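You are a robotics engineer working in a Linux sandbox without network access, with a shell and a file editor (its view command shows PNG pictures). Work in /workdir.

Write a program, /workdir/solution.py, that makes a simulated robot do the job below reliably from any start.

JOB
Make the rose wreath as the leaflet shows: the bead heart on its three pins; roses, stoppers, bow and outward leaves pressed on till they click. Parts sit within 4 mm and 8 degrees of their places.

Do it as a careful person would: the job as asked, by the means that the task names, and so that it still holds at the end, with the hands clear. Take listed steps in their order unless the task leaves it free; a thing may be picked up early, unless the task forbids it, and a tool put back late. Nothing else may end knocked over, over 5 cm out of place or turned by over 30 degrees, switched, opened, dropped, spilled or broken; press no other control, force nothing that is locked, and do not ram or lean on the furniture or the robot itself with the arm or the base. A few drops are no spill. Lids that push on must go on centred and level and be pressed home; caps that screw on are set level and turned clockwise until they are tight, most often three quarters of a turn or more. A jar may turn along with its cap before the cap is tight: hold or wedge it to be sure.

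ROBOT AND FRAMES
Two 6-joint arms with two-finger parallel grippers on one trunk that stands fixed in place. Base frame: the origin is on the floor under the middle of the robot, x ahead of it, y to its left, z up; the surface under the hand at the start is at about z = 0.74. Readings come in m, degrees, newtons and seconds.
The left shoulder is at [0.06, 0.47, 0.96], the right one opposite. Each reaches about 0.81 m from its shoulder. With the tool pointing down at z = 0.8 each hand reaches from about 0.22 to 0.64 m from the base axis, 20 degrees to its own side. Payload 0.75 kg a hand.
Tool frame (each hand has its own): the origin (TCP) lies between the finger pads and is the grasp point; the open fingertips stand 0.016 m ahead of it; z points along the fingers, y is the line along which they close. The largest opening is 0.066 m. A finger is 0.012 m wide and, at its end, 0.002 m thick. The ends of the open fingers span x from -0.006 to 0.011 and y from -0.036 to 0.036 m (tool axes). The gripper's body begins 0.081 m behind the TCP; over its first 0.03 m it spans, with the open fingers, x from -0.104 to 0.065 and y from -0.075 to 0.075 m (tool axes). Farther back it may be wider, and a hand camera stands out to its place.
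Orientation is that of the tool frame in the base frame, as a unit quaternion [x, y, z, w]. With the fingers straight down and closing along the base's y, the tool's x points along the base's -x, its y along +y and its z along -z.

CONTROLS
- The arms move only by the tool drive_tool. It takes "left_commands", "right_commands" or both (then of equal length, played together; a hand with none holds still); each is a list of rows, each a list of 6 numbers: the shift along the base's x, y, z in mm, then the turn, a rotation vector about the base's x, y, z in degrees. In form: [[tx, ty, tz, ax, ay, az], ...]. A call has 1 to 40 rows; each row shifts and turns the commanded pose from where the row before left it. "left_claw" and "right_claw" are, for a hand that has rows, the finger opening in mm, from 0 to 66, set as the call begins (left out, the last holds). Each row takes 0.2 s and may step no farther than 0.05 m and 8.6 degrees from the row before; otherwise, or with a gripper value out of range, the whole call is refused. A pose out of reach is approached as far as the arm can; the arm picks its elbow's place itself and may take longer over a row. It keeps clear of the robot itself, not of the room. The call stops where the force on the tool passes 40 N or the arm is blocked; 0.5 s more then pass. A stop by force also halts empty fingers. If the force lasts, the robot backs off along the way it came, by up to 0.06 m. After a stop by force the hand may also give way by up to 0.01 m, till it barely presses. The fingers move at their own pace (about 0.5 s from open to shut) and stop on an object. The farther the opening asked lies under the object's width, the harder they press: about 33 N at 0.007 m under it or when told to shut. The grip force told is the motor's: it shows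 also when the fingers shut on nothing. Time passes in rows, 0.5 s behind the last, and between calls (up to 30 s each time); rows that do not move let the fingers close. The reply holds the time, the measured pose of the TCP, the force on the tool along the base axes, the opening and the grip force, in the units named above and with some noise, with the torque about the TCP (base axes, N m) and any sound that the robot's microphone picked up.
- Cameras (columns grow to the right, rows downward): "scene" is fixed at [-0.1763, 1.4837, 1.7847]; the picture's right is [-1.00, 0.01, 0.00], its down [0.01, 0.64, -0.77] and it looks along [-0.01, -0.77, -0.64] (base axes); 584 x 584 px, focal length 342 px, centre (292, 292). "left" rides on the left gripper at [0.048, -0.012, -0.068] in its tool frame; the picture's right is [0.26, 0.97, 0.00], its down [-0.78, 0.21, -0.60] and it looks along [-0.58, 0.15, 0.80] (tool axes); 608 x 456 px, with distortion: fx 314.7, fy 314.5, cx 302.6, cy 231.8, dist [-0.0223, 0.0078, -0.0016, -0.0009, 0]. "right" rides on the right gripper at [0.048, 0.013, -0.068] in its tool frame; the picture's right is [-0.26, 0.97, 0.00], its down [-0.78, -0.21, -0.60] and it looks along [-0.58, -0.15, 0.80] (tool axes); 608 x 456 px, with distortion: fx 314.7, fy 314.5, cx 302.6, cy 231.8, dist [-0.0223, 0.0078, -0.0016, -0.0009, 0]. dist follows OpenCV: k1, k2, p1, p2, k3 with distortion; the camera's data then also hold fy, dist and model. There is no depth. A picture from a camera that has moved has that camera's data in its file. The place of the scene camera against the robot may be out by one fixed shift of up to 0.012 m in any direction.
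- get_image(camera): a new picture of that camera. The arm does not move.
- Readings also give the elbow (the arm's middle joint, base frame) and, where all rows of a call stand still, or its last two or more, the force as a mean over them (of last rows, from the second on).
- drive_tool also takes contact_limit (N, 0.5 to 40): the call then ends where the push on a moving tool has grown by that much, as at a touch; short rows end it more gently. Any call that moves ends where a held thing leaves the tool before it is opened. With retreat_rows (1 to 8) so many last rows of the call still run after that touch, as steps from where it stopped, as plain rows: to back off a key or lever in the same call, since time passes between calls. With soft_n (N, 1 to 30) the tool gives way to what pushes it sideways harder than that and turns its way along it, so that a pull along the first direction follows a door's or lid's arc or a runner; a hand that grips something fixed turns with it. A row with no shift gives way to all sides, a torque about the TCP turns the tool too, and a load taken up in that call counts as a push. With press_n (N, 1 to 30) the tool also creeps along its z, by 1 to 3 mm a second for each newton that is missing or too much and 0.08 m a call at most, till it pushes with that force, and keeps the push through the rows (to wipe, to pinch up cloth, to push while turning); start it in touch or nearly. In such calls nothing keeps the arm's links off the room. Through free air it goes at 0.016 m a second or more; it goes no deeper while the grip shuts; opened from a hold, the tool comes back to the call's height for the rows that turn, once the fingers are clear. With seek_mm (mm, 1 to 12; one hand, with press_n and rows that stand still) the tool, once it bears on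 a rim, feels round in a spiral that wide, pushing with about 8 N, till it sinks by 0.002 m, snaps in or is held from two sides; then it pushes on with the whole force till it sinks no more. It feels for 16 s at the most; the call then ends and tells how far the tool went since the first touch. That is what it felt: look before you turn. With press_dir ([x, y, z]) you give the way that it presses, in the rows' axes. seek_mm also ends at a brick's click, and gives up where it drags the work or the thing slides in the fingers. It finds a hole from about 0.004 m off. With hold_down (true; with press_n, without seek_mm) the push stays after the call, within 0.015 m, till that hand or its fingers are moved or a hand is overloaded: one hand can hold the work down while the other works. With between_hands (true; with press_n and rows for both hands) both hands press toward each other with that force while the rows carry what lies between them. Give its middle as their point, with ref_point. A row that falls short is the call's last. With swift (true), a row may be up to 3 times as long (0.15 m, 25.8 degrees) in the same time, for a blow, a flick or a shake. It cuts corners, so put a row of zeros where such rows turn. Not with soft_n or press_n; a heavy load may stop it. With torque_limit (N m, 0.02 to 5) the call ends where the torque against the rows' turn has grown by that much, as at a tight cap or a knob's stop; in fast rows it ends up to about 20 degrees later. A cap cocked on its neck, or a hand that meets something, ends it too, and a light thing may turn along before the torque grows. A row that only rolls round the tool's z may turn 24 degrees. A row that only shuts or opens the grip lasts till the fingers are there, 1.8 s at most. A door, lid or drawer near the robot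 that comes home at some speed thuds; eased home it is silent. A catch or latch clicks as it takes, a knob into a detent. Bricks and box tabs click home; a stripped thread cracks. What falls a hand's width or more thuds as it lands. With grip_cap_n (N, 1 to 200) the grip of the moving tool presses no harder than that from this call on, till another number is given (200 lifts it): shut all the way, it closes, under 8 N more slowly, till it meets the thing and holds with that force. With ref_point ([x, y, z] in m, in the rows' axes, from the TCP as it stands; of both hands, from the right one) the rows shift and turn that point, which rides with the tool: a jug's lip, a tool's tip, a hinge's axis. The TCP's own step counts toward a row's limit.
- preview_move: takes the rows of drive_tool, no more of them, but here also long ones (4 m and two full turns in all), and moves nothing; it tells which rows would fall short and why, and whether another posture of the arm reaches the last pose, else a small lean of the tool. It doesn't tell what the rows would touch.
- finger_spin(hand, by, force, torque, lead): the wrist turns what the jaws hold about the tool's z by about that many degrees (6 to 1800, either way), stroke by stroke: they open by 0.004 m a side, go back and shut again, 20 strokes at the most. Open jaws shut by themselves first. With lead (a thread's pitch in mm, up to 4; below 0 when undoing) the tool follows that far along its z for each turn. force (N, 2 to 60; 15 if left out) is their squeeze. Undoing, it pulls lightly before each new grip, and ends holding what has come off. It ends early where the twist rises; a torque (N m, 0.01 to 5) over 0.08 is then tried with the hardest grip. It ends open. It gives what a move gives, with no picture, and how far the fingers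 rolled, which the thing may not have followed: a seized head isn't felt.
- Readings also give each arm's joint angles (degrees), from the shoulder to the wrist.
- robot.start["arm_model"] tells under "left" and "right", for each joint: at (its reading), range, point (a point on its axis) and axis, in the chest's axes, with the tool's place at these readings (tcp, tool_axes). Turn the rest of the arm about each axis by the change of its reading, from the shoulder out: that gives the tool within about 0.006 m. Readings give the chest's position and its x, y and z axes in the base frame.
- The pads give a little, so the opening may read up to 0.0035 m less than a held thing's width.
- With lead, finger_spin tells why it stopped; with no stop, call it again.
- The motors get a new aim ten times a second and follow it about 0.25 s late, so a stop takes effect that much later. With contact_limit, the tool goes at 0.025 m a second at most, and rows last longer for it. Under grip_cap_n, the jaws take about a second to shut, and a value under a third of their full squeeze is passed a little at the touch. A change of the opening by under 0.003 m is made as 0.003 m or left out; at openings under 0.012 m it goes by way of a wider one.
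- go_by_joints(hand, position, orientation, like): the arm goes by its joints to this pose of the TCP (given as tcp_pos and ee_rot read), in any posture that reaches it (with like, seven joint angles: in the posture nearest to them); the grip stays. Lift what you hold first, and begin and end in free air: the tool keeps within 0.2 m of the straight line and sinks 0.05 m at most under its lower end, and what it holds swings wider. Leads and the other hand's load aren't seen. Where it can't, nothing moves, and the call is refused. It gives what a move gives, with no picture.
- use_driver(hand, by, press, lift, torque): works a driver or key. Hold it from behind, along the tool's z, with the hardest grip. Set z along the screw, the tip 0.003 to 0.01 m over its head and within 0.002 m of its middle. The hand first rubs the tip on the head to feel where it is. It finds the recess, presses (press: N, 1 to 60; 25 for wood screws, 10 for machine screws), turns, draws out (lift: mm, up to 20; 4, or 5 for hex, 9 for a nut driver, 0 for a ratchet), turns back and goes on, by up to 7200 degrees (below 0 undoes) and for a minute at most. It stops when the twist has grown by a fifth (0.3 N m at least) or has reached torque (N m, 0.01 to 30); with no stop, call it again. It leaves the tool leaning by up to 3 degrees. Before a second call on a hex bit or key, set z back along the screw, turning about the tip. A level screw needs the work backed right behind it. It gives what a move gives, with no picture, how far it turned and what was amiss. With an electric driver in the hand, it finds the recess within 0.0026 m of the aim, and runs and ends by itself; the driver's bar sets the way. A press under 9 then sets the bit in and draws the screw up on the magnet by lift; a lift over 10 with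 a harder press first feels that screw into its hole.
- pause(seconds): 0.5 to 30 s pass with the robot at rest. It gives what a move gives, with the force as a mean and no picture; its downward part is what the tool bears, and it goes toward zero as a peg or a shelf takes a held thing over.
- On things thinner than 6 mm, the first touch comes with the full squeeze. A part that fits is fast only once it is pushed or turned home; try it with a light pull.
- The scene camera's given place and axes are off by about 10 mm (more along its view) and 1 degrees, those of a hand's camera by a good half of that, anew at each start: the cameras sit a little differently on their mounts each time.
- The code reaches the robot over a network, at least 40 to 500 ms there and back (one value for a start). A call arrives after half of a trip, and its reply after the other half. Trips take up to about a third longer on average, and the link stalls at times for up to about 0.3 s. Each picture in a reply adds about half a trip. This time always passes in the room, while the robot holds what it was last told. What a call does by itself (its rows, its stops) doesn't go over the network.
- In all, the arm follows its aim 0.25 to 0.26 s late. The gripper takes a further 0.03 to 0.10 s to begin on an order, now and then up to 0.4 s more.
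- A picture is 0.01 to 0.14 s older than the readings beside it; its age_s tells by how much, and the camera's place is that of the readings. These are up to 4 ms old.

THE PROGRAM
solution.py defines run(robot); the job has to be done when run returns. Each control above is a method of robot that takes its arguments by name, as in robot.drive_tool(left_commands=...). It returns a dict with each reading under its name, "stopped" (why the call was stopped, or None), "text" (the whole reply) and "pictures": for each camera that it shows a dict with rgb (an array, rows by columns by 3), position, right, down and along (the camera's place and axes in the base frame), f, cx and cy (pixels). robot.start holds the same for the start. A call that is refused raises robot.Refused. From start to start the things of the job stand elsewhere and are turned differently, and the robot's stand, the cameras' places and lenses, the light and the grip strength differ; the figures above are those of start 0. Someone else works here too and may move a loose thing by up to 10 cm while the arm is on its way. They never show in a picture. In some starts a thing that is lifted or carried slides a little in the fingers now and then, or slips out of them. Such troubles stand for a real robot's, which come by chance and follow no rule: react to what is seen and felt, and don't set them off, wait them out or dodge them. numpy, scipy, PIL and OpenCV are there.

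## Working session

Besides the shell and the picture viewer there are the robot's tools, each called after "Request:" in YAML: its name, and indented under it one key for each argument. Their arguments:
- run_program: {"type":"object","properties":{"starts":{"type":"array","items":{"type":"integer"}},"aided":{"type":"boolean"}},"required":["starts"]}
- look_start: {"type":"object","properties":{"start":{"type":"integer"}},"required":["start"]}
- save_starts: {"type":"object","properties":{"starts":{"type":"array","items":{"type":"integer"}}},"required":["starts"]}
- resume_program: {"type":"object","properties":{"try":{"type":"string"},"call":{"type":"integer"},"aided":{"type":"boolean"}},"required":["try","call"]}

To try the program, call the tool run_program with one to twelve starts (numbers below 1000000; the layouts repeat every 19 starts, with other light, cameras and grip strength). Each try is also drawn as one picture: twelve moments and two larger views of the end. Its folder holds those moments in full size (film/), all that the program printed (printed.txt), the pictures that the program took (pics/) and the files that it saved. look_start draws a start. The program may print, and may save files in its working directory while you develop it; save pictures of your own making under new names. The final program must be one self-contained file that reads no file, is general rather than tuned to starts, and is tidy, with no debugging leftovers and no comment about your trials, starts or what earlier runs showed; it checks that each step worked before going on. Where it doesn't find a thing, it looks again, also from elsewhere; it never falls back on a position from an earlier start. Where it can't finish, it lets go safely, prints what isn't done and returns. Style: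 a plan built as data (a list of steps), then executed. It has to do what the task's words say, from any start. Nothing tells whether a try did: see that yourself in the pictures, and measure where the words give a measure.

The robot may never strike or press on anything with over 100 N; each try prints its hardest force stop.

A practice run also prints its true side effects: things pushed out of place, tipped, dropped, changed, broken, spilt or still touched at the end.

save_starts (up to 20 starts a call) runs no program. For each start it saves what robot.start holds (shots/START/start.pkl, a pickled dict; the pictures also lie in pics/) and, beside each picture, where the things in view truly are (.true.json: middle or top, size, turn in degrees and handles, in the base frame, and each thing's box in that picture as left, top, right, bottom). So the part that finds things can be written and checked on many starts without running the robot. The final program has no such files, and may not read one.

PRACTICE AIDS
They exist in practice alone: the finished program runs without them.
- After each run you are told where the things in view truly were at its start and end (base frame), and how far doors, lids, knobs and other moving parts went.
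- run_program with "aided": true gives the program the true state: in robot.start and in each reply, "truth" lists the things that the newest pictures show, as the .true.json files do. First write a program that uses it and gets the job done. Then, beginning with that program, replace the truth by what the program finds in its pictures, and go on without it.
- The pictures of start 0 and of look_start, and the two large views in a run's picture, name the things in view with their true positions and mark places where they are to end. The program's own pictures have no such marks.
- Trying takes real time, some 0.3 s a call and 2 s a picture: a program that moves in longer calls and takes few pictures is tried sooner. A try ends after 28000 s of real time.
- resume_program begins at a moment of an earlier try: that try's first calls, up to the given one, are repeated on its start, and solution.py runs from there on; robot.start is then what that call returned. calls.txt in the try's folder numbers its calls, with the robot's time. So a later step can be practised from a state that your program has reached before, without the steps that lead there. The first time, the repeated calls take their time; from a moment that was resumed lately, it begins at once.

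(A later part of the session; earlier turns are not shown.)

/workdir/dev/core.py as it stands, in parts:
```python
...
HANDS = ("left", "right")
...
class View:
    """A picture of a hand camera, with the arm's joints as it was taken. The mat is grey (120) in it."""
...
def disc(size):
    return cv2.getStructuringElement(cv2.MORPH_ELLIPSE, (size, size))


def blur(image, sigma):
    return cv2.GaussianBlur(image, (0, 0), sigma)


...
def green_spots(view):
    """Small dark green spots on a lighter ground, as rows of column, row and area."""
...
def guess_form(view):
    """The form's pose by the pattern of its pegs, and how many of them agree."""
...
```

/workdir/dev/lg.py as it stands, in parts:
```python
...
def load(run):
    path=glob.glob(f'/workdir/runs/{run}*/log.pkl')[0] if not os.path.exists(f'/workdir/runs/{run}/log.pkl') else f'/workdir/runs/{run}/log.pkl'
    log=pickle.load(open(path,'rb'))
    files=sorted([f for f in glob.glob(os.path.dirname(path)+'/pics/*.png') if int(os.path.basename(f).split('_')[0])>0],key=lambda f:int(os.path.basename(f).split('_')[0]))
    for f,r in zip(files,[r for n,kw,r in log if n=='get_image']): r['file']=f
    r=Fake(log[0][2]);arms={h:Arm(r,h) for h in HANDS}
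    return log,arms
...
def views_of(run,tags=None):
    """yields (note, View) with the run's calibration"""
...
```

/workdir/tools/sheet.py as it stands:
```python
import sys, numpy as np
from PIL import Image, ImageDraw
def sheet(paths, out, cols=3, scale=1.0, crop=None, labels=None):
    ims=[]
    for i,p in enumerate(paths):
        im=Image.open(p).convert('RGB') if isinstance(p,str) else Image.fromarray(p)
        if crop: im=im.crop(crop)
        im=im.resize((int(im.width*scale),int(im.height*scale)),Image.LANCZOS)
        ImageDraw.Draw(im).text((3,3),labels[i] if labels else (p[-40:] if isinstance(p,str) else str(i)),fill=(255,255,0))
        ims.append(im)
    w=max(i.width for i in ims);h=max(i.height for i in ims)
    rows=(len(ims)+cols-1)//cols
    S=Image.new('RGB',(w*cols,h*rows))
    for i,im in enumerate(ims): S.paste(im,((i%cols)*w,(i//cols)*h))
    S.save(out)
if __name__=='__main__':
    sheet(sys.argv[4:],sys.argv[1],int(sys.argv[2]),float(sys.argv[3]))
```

View /workdir/view/a.png

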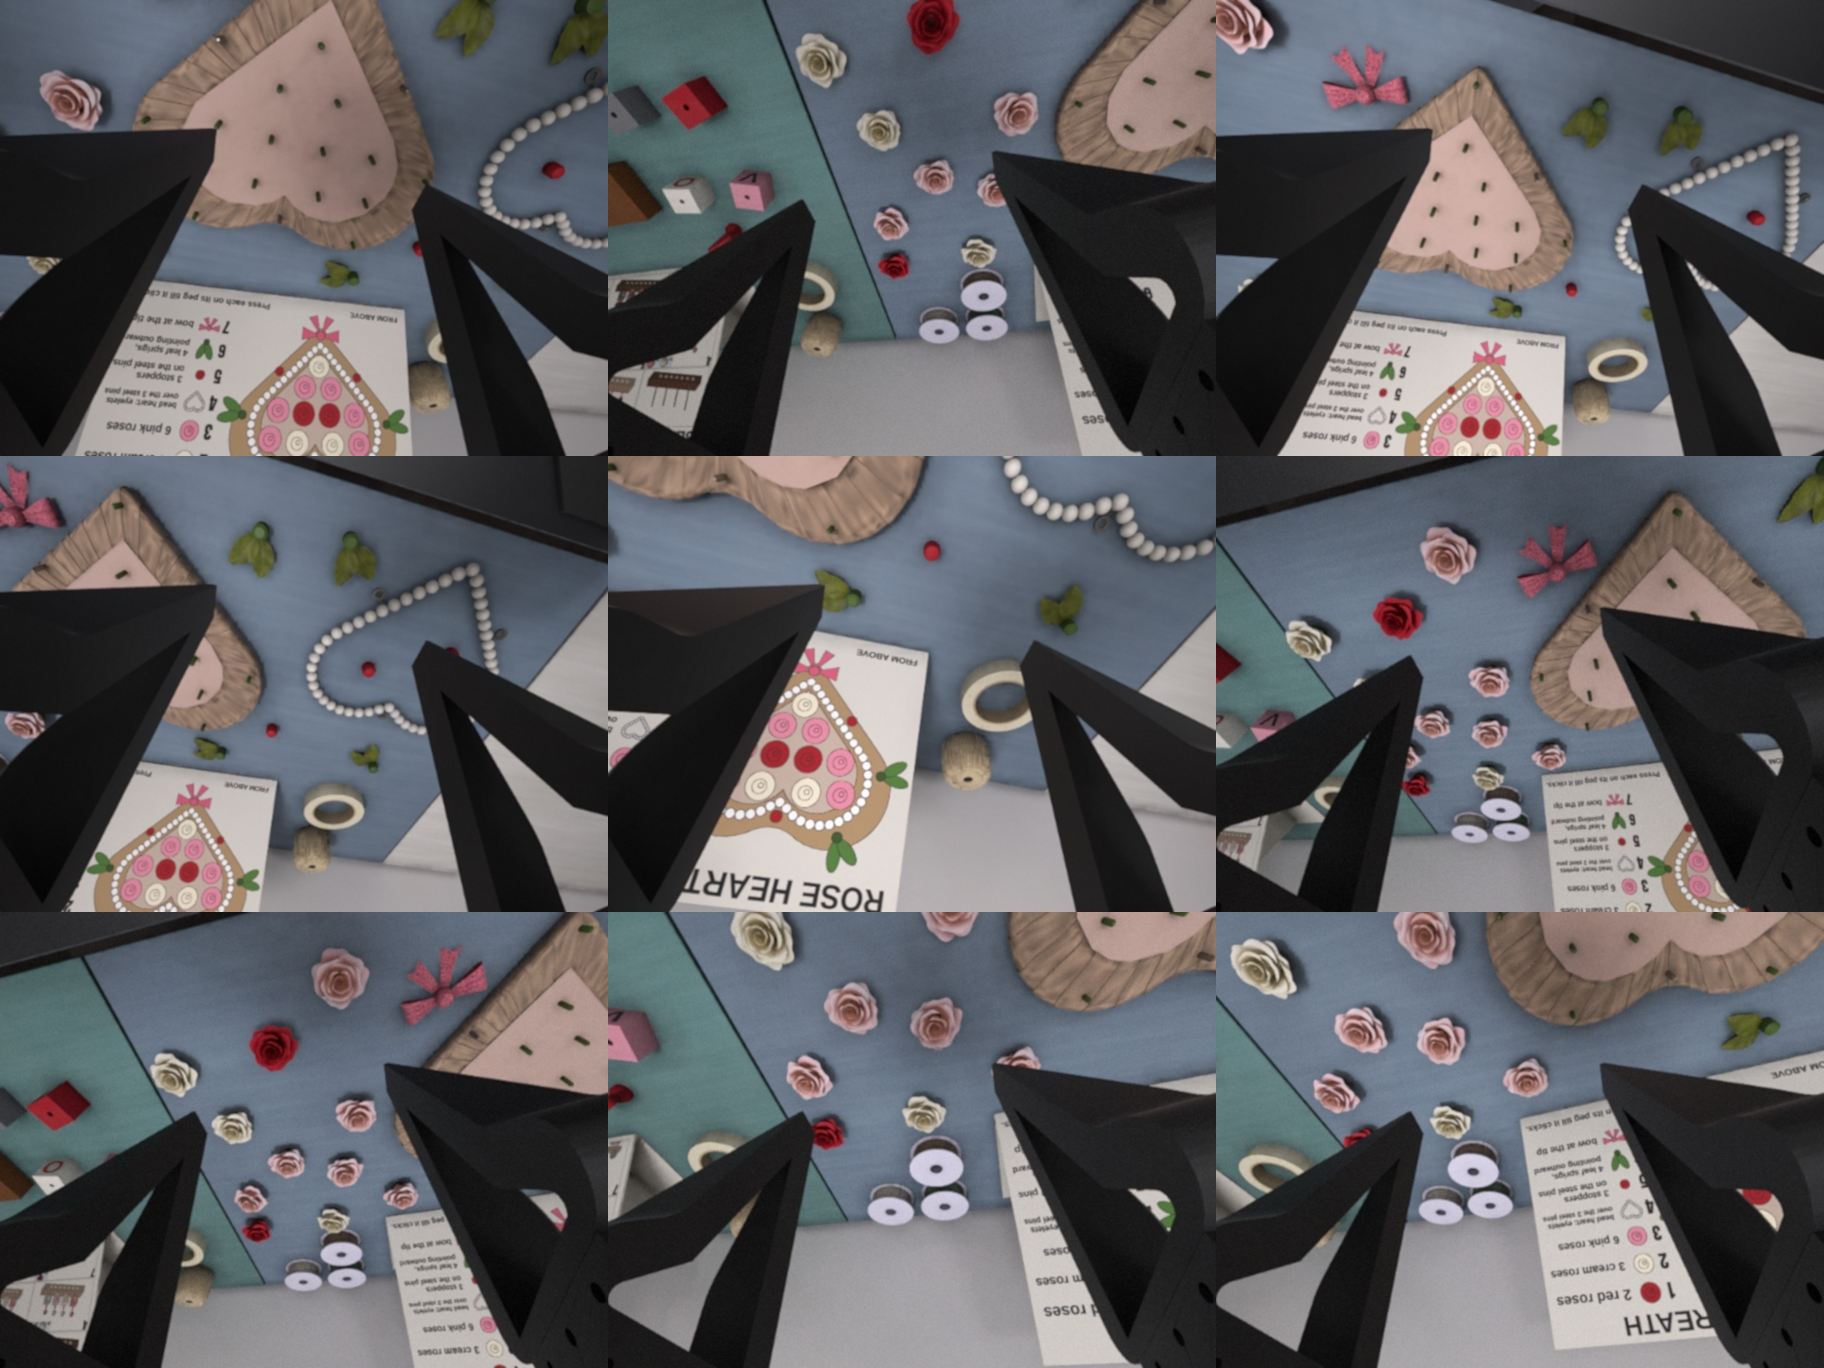

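```bash
cd /workdir; cat dev/lg.py; cat src/b_arm.py; cat dev/rec.py; cat dev/e8.py
```

```text
import sys,pickle,glob,os
sys.path.insert(0,'/workdir/dev');sys.path.insert(0,'/workdir/tools')
from core import *
from sheet import sheet
np.set_printoptions(precision=4,suppress=True,linewidth=200)
class Fake:
    def __init__(s,start): s.start=start
def load(run):
    path=glob.glob(f'/workdir/runs/{run}*/log.pkl')[0] if not os.path.exists(f'/workdir/runs/{run}/log.pkl') else f'/workdir/runs/{run}/log.pkl'
    log=pickle.load(open(path,'rb'))
    files=sorted([f for f in glob.glob(os.path.dirname(path)+'/pics/*.png') if int(os.path.basename(f).split('_')[0])>0],key=lambda f:int(os.path.basename(f).split('_')[0]))
    for f,r in zip(files,[r for n,kw,r in log if n=='get_image']): r['file']=f
    r=Fake(log[0][2]);arms={h:Arm(r,h) for h in HANDS}
    return log,arms
def pic(reply):
    c,p=next(iter(reply['pictures'].items()));p=dict(p)
    if p['rgb'] is None: p['rgb']=np.array(Image.open(reply['file']).convert('RGB'))
    if p['rgb'].ndim<3: p['rgb']=cv2.imdecode(p['rgb'],1)
    return c,p
def gam(rgb,g=0.7):
    x=rgb.astype(np.float32);x=x/np.percentile(x,99.5)
    return (255*np.clip(x,0,1)**g).astype(np.uint8)
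from PIL import Image,ImageDraw
def plot(series,title='',size=(330,220),equal=False):
    """series: list of (x,y,colour or list of colours,line)"""
    im=Image.new('RGB',size,'white');d=ImageDraw.Draw(im)
    X=np.concatenate([np.ravel(s[0]) for s in series]);Y=np.concatenate([np.ravel(s[1]) for s in series])
    x0,x1,y0,y1=X.min(),X.max()+1e-9,Y.min(),Y.max()+1e-9
    if equal:
        s=max((x1-x0)/(size[0]-50),(y1-y0)/(size[1]-35));x1=x0+s*(size[0]-50);y1=y0+s*(size[1]-35)
    f=lambda x,y:(40+(x-x0)/(x1-x0)*(size[0]-50),size[1]-18-(y-y0)/(y1-y0)*(size[1]-35))
    def ticks(a,b):
        st=10**np.floor(np.log10((b-a)/2.5));st*=max([k for k in(1,2,5) if (b-a)/(st*k)>=2.5]);return np.arange(np.ceil(a/st),np.floor(b/st)+1)*st
    for t in ticks(x0,x1): d.line([f(t,y0),f(t,y1)],fill=(220,220,220));d.text((f(t,y0)[0]-8,size[1]-14),f'{t:.4g}',fill='black')
    for t in ticks(y0,y1): d.line([f(x0,t),f(x1,t)],fill=(220,220,220) if abs(t)>1e-12 else (120,120,120));d.text((1,f(x0,t)[1]-5),f'{t:.4g}',fill='black')
    for s in series:
        P=[f(x,y) for x,y in zip(s[0],s[1])]
        if len(s)>3 and s[3]: d.line(P,fill=s[2])
        for i,(x,y) in enumerate(P): d.ellipse([x-1.5,y-1.5,x+1.5,y+1.5],fill=s[2] if isinstance(s[2],(str,tuple)) else s[2][i])
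    d.text((45,1),title,fill='black');return np.array(im)
def grid(ims,cols,out='/workdir/view/a.png',scale=1,labels=None): sheet(ims,out,cols,scale,labels=labels or ['']*len(ims))
def views_of(run,tags=None):
    """yields (note, View) with the run's calibration"""
    log,arms=load(run);out=[];form=None
    for n,kw,r in log:
        if n=='note' and kw['tag']=='calib':
            for a,e in zip(arms.values(),kw['errors']): a.set_errors(e)
            form=kw['form']
    note={}
    for n,kw,r in log:
        if n in('drive_tool','pause','go_by_joints'):
            for a in arms.values(): a.reply=r
        elif n=='note' and kw['tag'] not in('aim','calib'): note=kw
        elif n=='get_image':
            if tags is None or note.get('tag') in tags:
                c,p=pic(r)
                if c in arms: v=View(arms[c],p);v.truth=r.get('truth');v.n=r.get('n');v.note=note;out.append(v)
            note={}
    return out,arms,form
def draw(v,pts,col=(0,255,0),im=None,s=2,g=0.7,r=1):
    if im is None: im=cv2.resize(gam(v.rgb,g),None,fx=s,fy=s,interpolation=cv2.INTER_CUBIC)
    for u in v.project(pts).reshape(-1,2): cv2.circle(im,tuple(int(x) for x in np.clip((u+0.5)*s-0.5,-1e4,1e4)*16),r*16,col,-1,cv2.LINE_AA,4)
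    return im
def truth_conv(form,truth):
    c=np.array([t for t in truth if 'form' in t['name']][0]['centre'])
    return lambda t:level(*apply(form,[t['centre'][0]-c[0]+0.012,t['centre'][1]-c[1],0]),rad(t['yaw'])+yaw_of(form))
def ortho(v,M,z,half=0.04,n=200):
    g=(np.arange(n)+0.5)/n*2*half-half;X,Y=np.meshgrid(g,-g)
    return sample(v.rgb,v.project(apply(M,np.stack([X,Y,X*0+z],-1))))
def closeups(run,name):
    V,arms,form=views_of(run,('close','survey'));conv=truth_conv(form,sum([v.truth for v in V],[]));out=[]
    for v in V:
        if v.note['tag']=='close' and name in v.note['name']:
            c=[t for t in v.truth if t['name']==v.note['name'].replace('_part','')]
            if c:
                t=min(c,key=lambda t:norm(conv(t)[:3,3]-v.note['p']));v.part=conv(t);v.t=t;v.run=run;out.append(v)
    return out
def overlay(v,pieces,pose,im=None,col=(0,0,255),s=1.5):
    if im is None: im=cv2.resize(gam(v.rgb,0.7),None,fx=s,fy=s,interpolation=cv2.INTER_CUBIC)
    for u in Sight(v,pieces,(1,0,0)).outline(pose)[1]: cv2.circle(im,tuple(int(x) for x in ((u+0.5)*s-0.5)*16),12,col,-1,cv2.LINE_AA,4)
    return im
def crop(im,v,p,half,s=1.5):
    c=np.clip((v.project(p)*s).astype(int),-200,1100)+600;h=int(half*s);return np.pad(im,((600,900),(600,900),(0,0)))[c[1]-h:c[1]+h,c[0]-h:c[0]+h]
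# ---------------------------------------------------------------- arms

class Arm:
    """One arm: its kinematics, their calibration, and motion that allows for soft joints with friction.

    Joint vectors q are the motors' readings: pan, shoulder, elbow, roll, pitch, spin.
    Poses are true ones unless a name says otherwise."""

    UPPER, CRANK, FORE, HAND = np.hypot(0.3, 0.05955), np.arctan2(0.05955, 0.3), 0.3, 0.1997
    LOW, HIGH = rad([-170, -100, 22, -120, 7, -174]), rad([170, 70, 172, 120, 124, 174])
    PLAY = rad([0.21, 0.62, 0.42, 0.08, 0.04, 0.22])
    STIFFNESS = np.array([43, 265, 227, 10.4, 37, 10.4])

    def __init__(self, robot, side):
        self.robot, self.side, self.reply = robot, side, robot.start
        model = robot.start["arm_model"][side]
        self.shoulder = np.array(robot.start["chest position"]) + model["point"][1]
        told = frame(Rotation.from_matrix(np.transpose(model["tool_axes"])).as_matrix(), robot.start[side + "_tcp_pos"])
        self.told_mount = inv(told) @ camera_pose(robot.start["pictures"][side])
        self.mat_colour = mat_colour(robot.start["pictures"][side]["rgb"])
        self.play, self.sent, self.sounds = np.zeros(6), self.joints, ""
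        self.set_errors(np.zeros(18))

    def set_errors(self, errors):
        """Camera mount (6), joint zeros (6) and the place of the arm's foot (6)."""
        self.errors = errors
        self.mount = twist(np.r_[errors[:3], 0, 0, 0]) @ self.told_mount @ twist(np.r_[0, 0, 0, errors[3:6]])
        self.zeros = errors[6:12]
        self.foot = frame(pos=self.shoulder) @ twist(errors[12:]) @ frame(pos=-self.shoulder)

    def forward(self, q):
        """The pose that the motors tell at these joint angles."""
        upper = rot_z(q[..., 0]) @ rot_y(q[..., 1])
        fore = upper @ rot_y(q[..., 2])
        tool = fore @ rot_z(q[..., 3]) @ rot_y(q[..., 4]) @ rot_z(q[..., 5])
        reach = upper @ [np.sin(self.CRANK), 0, np.cos(self.CRANK)] * self.UPPER + fore[..., 2] * self.FORE
        return frame(tool, self.shoulder + reach + tool[..., 2] * self.HAND)

    def inverse(self, m, least_bend=0.0):
        """Joint angles for a told pose or an array of them. Poses too far off are drawn in toward the shoulder."""
        x, y, z = np.moveaxis(m[..., :3, 3] - m[..., :3, 2] * self.HAND - self.shoulder, -1, 0)
        cosine = (x * x + y * y + z * z - self.UPPER ** 2 - self.FORE ** 2) / (2 * self.UPPER * self.FORE)
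        bend = np.arccos(np.clip(cosine, -1, np.cos(least_bend)))
        pan = np.arctan2(y, x)
        slope = np.arctan2(np.hypot(x, y), z)
        slope = slope + np.arctan2(self.UPPER * np.sin(bend), self.FORE + self.UPPER * np.cos(bend))
        along = np.stack([np.cos(pan) * np.sin(slope), np.sin(pan) * np.sin(slope), np.cos(slope)], -1)
        across = np.stack([-np.sin(pan), np.cos(pan), 0 * pan], -1)
        r = np.stack([np.cross(across, along), across, along], -2) @ m[..., :3, :3]
        return np.stack([pan, slope - bend - self.CRANK, bend + self.CRANK, np.arctan2(r[..., 1, 2], r[..., 0, 2]),
                         np.arccos(np.clip(r[..., 2, 2], -1, 1)), np.arctan2(r[..., 2, 1], -r[..., 2, 0])], -1)

    def pose_at(self, q):
        return self.foot @ self.forward(q + self.zeros)

    def joints_for(self, m):
        return self.inverse(inv(self.foot) @ m, self.LOW[2] - self.CRANK - 0.001) - self.zeros

    def eased(self, m, bend=36):
        """The pose, drawn in as far as it takes to keep the elbow bent by so many degrees."""
        return self.foot @ self.forward(self.inverse(inv(self.foot) @ m, rad(bend)))

    def margin(self, m):
        """How far the joints stay from their limits at this pose, in radians."""
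        q = self.inverse(inv(self.foot) @ m) - self.zeros
        return np.minimum(q - self.LOW, self.HIGH - q).min(-1)

    def jacobian(self, q, point):
        """How a point that rides with the tool moves, and how the tool turns, with each joint."""
        here = self.pose_at(q)
        steps = [self.pose_at(q + d) for d in np.eye(6) * 1e-5]
        return np.array([np.r_[apply(m, point) - apply(here, point), turn_between(here, m)] for m in steps]).T / 1e-5

    def bearing(self, pos):
        return np.arctan2(pos[1] - self.shoulder[1], pos[0] - self.shoulder[0])

    def read(self, name):
        return self.reply[f"{self.side}_{name}"]

    @property
    def joints(self):
        return self.inverse(frame(Rotation.from_quat(self.read("ee_rot")).as_matrix(), self.read("tcp_pos")))

    @property
    def pose(self):
        return self.pose_at(self.joints)

    def settle(self):
        """Wait till the readings stand still: a picture taken any sooner does not match them."""
        for _ in range(5):
            before = self.read("tcp_pos")
            self.send([], rest=1)
            if norm(np.subtract(self.read("tcp_pos"), before)) < 0.0004:
                break

    def look(self):
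        self.settle()
        return View(self, self.robot.get_image(camera=self.side)["pictures"][self.side])

    def send(self, commands, rest=2, claw=None):
        """Command these joint angles row by row. Returns why the call was stopped, if it was."""
        rows, last = [], self.sent
        for q in commands:
            a, b = self.forward(last), self.forward(q)
            n = max(distance(a, b) / 0.045, norm(turn_between(a, b)) / rad(8), abs(q - last).max() / rad(12))
            poses = self.forward(np.linspace(last, q, int(n) + 2))
            for a, b in zip(poses, poses[1:]):
                rows.append(np.r_[(b - a)[:3, 3] * 1000, np.degrees(turn_between(a, b))].tolist())
            last = q
        rows += [[0.0] * 6] * rest
        self.sent = last
        options = {} if claw is None else {self.side + "_claw": float(min(claw, 0.066) * 1000)}
        for first in range(0, len(rows), 40):
            try:
                self.reply = self.robot.drive_tool(**{self.side + "_commands": rows[first:first + 40]}, **options)
            except self.robot.Refused as refusal:
                self.sent = self.joints
                raise Trouble(f"a move was refused: {refusal}") from refusal
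            self.sounds += str(self.reply.get("heard") or "")
            if self.reply["stopped"]:
                self.sent, self.play = self.joints, np.zeros(6)
                break
        return self.reply["stopped"]

    def follow(self, path, trust=1.0, **options):
        """Go through these joint angles, each joint led by its friction's play.

        Trust is how far the joints' readings tell where the last command lies: not at all while the tool presses."""
        at, commands = self.joints, []
        self.sent = self.sent + trust * (at + self.play - self.sent)
        for q in path:
            moves = abs(q - at) > rad(0.04)
            self.play, at = np.where(moves, np.sign(q - at) * self.PLAY, self.play), np.where(moves, q, at)
            commands.append(at + self.play)
        return self.send(commands, **options)

    def line(self, start, end, step):
        """Joint angles along a straight line between two poses."""
        q0, q1 = self.joints_for(start), self.joints_for(end)
        n = int(max(distance(start, end) / step, abs(q1 - q0).max() / rad(7))) + 1
        poses = self.pose_at(np.linspace(q0, q1, n + 1))
        poses[:, :3, 3] = np.linspace(start[:3, 3], end[:3, 3], n + 1)
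        return list(self.joints_for(poses[1:]))

    def glide(self, pose, step=0.02, **options):
        return self.follow(self.line(self.pose, pose, step), **options)

    def steer(self, pose, point):
        """Joint angles that bring a point of the tool to where it is in this pose, with elbow and roll left alone."""
        q, used = self.joints, [0, 1, 4, 5]
        for _ in range(2):
            here = self.pose_at(q)
            miss = np.r_[apply(pose, point) - apply(here, point), turn_between(here, pose)[2]]
            q[used] += np.linalg.solve(self.jacobian(q, point)[np.ix_([0, 1, 2, 5], used)], miss)
        return q

    def nudge(self, pose, point, **options):
        q = self.steer(pose, point)
        rows = int(norm(apply(pose, point) - apply(self.pose, point)) / 0.005) + 1
        return self.follow(np.linspace(self.joints, q, rows + 1)[1:], **options)

    def relax(self):
        """Take the command back to where the joints stand."""
        self.send([self.joints], rest=1)
        self.play = np.zeros(6)

    def load(self, point, force):
        """How far the commands have to lead the joints for this point of the tool to push down with a force."""
        return -force * self.jacobian(self.joints, point)[2] / self.STIFFNESS


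import pickle, time, os
np.set_printoptions(precision=4, suppress=True, linewidth=200)
class Recorder:
    def __init__(s, robot):
        s._r = robot; s.start = robot.start; s.Refused = robot.Refused; s.log = [('start', {}, robot.start)]; s.n = 0; s.truth = None
    def __getattr__(s, name):
        f = getattr(s._r, name)
        def g(**kw):
            r = f(**kw); s.n += 1
            r2 = dict(r); r2.pop('text', None); r2['n'] = s.n
            if r.get('pictures'):
                r2['pictures'] = {c: dict(p, rgb=None) for c, p in r['pictures'].items()}
                s.truth = r.get('truth')
            else: r2.pop('truth', None)
            s.log.append((name, kw, r2)); return r
        return g
    def note(s, tag, **kw): s.log.append(('note', dict(kw, tag=tag), {}))
    def save(s): pickle.dump(s.log, open('log.pkl', 'wb'))
def this_start(): return int(os.getcwd().split('start')[-1].split('_')[0])
real_run = run
def run(robot):
    import sys, traceback
    robot = Recorder(robot); NOTES.append(robot.note); out = sys.stdout; sys.stdout = open('out.txt', 'w', buffering=1); t0 = time.time()
    try: go(robot)
    except BaseException:
        traceback.print_exc(file=sys.stdout); print(traceback.format_exc()[-200:], file=out)
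    finally:
        print('END cpu', time.process_time(), 'wall', time.time() - t0, 'calls', robot.n)
        sys.stdout.close(); sys.stdout = out; robot.save()
def force(S):
    pass
def go(robot):
    S=this_start()
    if S in FORCED: FORCED[S]()
    do0=Worker.do
    def do(w,step):
        ok=do0(w,step)
        if not ok: say('FAILED',step.kind)
        robot.save(); return ok
    Worker.do=do
    real_run(robot); w=WORKERS[-1]
    for arm in w.arms:
        for turn,lean in((0,0),(0,25)):
            note('final',form=w.form,slots=[(p.kind,p.slot) for p in w.parts]);w.view_from(arm,apply(w.form,(0.01,0,0.03)),turn,lean,0.3)
    for a in list(w.busy): w.park(a)
def tip_tests(w,tests):
    for kind,tilt,drop in tests:
      try:
        grasp=GRASPS[kind];look=LOOKS[kind];best=None
        ways=np.array([pinching((0,0,grasp.height+0.002),rad(h),rad(l)) for h in([0] if is_round(kind) else (0,180) if kind=='leaf sprig' else (90,270,0,180)) for l in range(-60,61,6)])
        obstacles=w.obstacles();spots=w.free_spots('bow',obstacles)[::8][:14]
        for part in [p for p in w.parts if p.kind==kind and not getattr(p,'used',0)]:
            ob=w.obstacles(part)
            for arm in w.arms:
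                tools=part.pose@turns(24 if is_round(kind) else 1)[:,None]@ways;pick=effort(arm,tools,grasp.opening,ob)
                for k in np.flatnonzero(np.isfinite(pick.min(0))):
                    for sg in(1,-1):
                        R=frame(Rotation.from_rotvec(ways[k][:3,1]*rad(tilt)*sg).as_matrix());low=apply(R,np.vstack(look.pieces))[:,2].min()
                        poses=np.array([frame(pos=s[:3,3]) for s in spots])[:,None]@turns(12)@raised(R,-low+drop)
                        c=effort(arm,poses@ways[k],grasp.opening,obstacles);tot=c.min()+pick[:,k].min()
                        if best is None or tot<best[0]: best=(tot,arm,part,tools[pick[:,k].argmin(),k],poses.reshape(-1,4,4)[c.argmin()],ways[k])
        say('TEST',kind,tilt,drop,best and best[0])
        if best is None or not np.isfinite(best[0]): continue
        _,arm,part,tool,pose,way=best
        held=w.pick(arm,part,tool)
        if held is None: continue
        goal=pose@way
        w.travel(arm,raised(goal,0.05),hang=0.05);arm.glide(raised(goal,0.012),0.01);arm.glide(raised(goal,0.003),0.005,rest=3)
        say('  at',(arm.pose-goal)[:3,3]*1e3,np.degrees(turn_between(goal,arm.pose)),'q',np.degrees(arm.joints),'lean',np.degrees(np.arccos(-tool[2,2])),np.degrees(np.arccos(-goal[2,2])))
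        w.let_go(arm,0.066);part.pose=level(*apply(pose,(0,0,0.02))[:2],TABLE,0);part.used=1
        T=[t for t in w.robot.truth or [] if norm(np.array(t['centre'][:2])-part.pose[:2,3])<0.06];say('  truth',[(t['name'],t['centre'],t['size'],t['yaw']) for t in T],arm.sounds[-8:])
        w.robot.save()
      except Trouble as t:
        say('TROUBLE',str(t));w.free_hands()
def tipping(tests):
    def f():
        c0=Worker.calibrate
        def calibrate(w):
            c0(w);w.survey();tip_tests(w,tests)
        Worker.calibrate=calibrate
    return f
def masked_leaves():
    PLAN[:]=PLAN[15:]
    h0=holds;rng=np.random.default_rng(this_start())
    def h(kind):
        ways,costs=h0(kind)
        if kind=='leaf sprig': costs=costs+8*((ways@[0.0475,0,-0.0678,1])[:,0]>-0.062)
        return ways,costs
    globals()['holds']=h;globals()['RELAY_COST']=25
    p0=Worker.present
    def present(w,held):
        d=rng.uniform(-8,8);say('   perturb',d);held.first_grip=held.grip=held.rolled=held.first_grip@level(0,0,0,rad(d));p0(w,held)
    Worker.present=present
def only_stoppers(tests):
    def f():
        tipping(tests)();PLAN[:]=PLAN[12:15]
    return f
def staged():
    masked_leaves();PLAN[:]=PLAN[:2]
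    s0=show
    def sh(tag,held,seat):
        s0(tag,held,seat);note('stage',name=tag);held.arm.robot.get_image(camera=held.arm.side)
    globals()['show']=sh
    def let_go(w,arm,opening):
        arm.relax();note('stage',name='relaxed');arm.look()
        arm.send([],rest=3,claw=opening);note('stage',name='open');arm.look()
        w.held=None;arm.glide(hover(arm.pose),0.012)
    Worker.let_go=let_go
FORCED={}
```

```bash
cd /workdir; cat > /tmp/g.py <<'E'
import sys;sys.path.insert(0,'/workdir/dev')
from lg import *
V,arms,form=views_of('027_start93')
log,_=load('027_start93')
V=[View(arms[h],log[0][2]['pictures'][h]) for h in HANDS]+V
print({h:a.mat_colour for h,a in arms.items()})
for view in V[:3]:
    smooth = blur(view.rgb, 0.8)
    red = smooth[..., 0]
    ground = cv2.morphologyEx(red, cv2.MORPH_CLOSE, disc(23))
    count, labels, boxes, middles = cv2.connectedComponentsWithStats(np.uint8((red < 0.62 * ground) & (ground > 45)))
    print(view.arm.side,guess_form(view)[1],len(green_spots(view)))
    for i in range(1, count):
        x, y, w, h, area = boxes[i]
        if not 22 < area < 200 or ground[y,x]<170: continue
        own = labels[y:y + h, x:x + w] == i
        r, g, b = smooth[y:y + h, x:x + w][own].mean(0)
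        if g/r>0.7 and y<260: print('  ',middles[i].round(),area,np.round([r,g,b]),round(g/r,2),round(b/g,2),smooth[y-3,x-3].round())
E
python3 /tmp/g.py
```

```text
{'left': array([ 86.4261,  96.5366, 110.3518], dtype=float32), 'right': array([ 90.1737, 100.6317, 114.8561], dtype=float32)}
left 3.699899352130182 17
   [321.  46.] 39 [111.  96.  63.] 0.86 0.66 [225. 168. 139.]
   [280.  88.] 45 [109.  90.  61.] 0.83 0.68 [222. 166. 138.]
   [338. 103.] 41 [92. 78. 51.] 0.85 0.65 [196. 144. 119.]
   [146. 119.] 51 [83. 73. 42.] 0.88 0.57 [169. 126.  97.]
   [215. 128.] 112 [91. 75. 55.] 0.82 0.74 [247. 188. 157.]
   [271. 139.] 43 [102.  85.  55.] 0.84 0.65 [221. 165. 137.]
   [322. 151.] 42 [86. 70. 46.] 0.82 0.66 [195. 143. 118.]
   [372. 160.] 50 [82. 68. 44.] 0.83 0.65 [176. 129. 106.]
   [254. 183.] 42 [106.  86.  58.] 0.82 0.67 [235. 177. 146.]
   [318. 196.] 41 [95. 77. 52.] 0.81 0.68 [197. 144. 120.]
   [365. 203.] 42 [83. 68. 45.] 0.81 0.66 [177. 129. 107.]
   [195. 215.] 27 [90. 76. 45.] 0.84 0.59 [178. 135. 104.]
   [280. 217.] 23 [101.  72.  53.] 0.71 0.73 [185. 137. 103.]
   [554. 225.] 35 [91. 83. 76.] 0.91 0.92 [202. 176. 151.]
   [352. 244.] 24 [84. 70. 43.] 0.83 0.61 [179. 132. 100.]
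right 2.5804770310530167 8
   [605.  20.] 32 [85. 69. 47.] 0.82 0.67 [204. 155. 127.]
   [211.  62.] 41 [113.  87.  53.] 0.77 0.61 [147. 117.  78.]
   [221.  64.] 51 [100.  79.  53.] 0.79 0.67 [137. 115.  85.]
   [595.  74.] 77 [83. 72. 44.] 0.87 0.61 [203. 152. 127.]
   [541.  81.] 64 [94. 81. 52.] 0.86 0.64 [220. 167. 138.]
   [470. 103.] 36 [84. 73. 43.] 0.87 0.59 [175. 129.  98.]
   [571. 123.] 62 [95. 81. 52.] 0.85 0.65 [213. 161. 134.]
   [274. 126.] 41 [116.  92.  60.] 0.79 0.66 [186. 154. 117.]
   [521. 128.] 51 [99. 83. 55.] 0.84 0.66 [226. 172. 143.]
   [271. 131.] 31 [124.  96.  60.] 0.77 0.63 [155. 125.  89.]
   [367. 254.] 44 [140. 112.  78.] 0.8 0.69 [205. 176. 145.]
left 2.7882600188990105 14
   [144.  67.] 122 [144. 122. 122.] 0.85 1.0 [172. 144. 145.]
   [131.  84.] 153 [125. 100. 101.] 0.8 1.01 [155. 152. 152.]
   [260.  85.] 37 [116. 100.  62.] 0.87 0.62 [235. 174. 133.]
   [194. 111.] 30 [120. 110. 105.] 0.92 0.95 [167. 114. 115.]
   [212. 131.] 55 [80. 64. 54.] 0.8 0.85 [229. 170. 130.]
   [250. 147.] 38 [127. 103.  71.] 0.81 0.69 [275. 208. 172.]
   [567. 153.] 107 [91. 84. 79.] 0.92 0.93 [145. 126. 108.]
   [220. 176.] 39 [131. 106.  73.] 0.81 0.69 [282. 213. 178.]
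   [267. 186.] 33 [133. 108.  75.] 0.81 0.69 [280. 211. 176.]
   [217. 211.] 37 [136. 110.  77.] 0.81 0.69 [282. 214. 178.]
   [260. 220.] 33 [135. 108.  76.] 0.8 0.71 [281. 212. 176.]
   [301. 226.] 33 [134. 107.  76.] 0.8 0.7 [271. 204. 170.]
   [206. 242.] 34 [137. 111.  78.] 0.8 0.71 [284. 214. 179.]
   [587. 253.] 64 [134. 131. 130.] 0.98 0.99 [249. 217. 187.]
   [260. 252.] 32 [141. 111.  81.] 0.79 0.72 [284. 216. 180.]
   [299. 257.] 28 [132. 103.  74.] 0.79 0.72 [277. 209. 174.]
```

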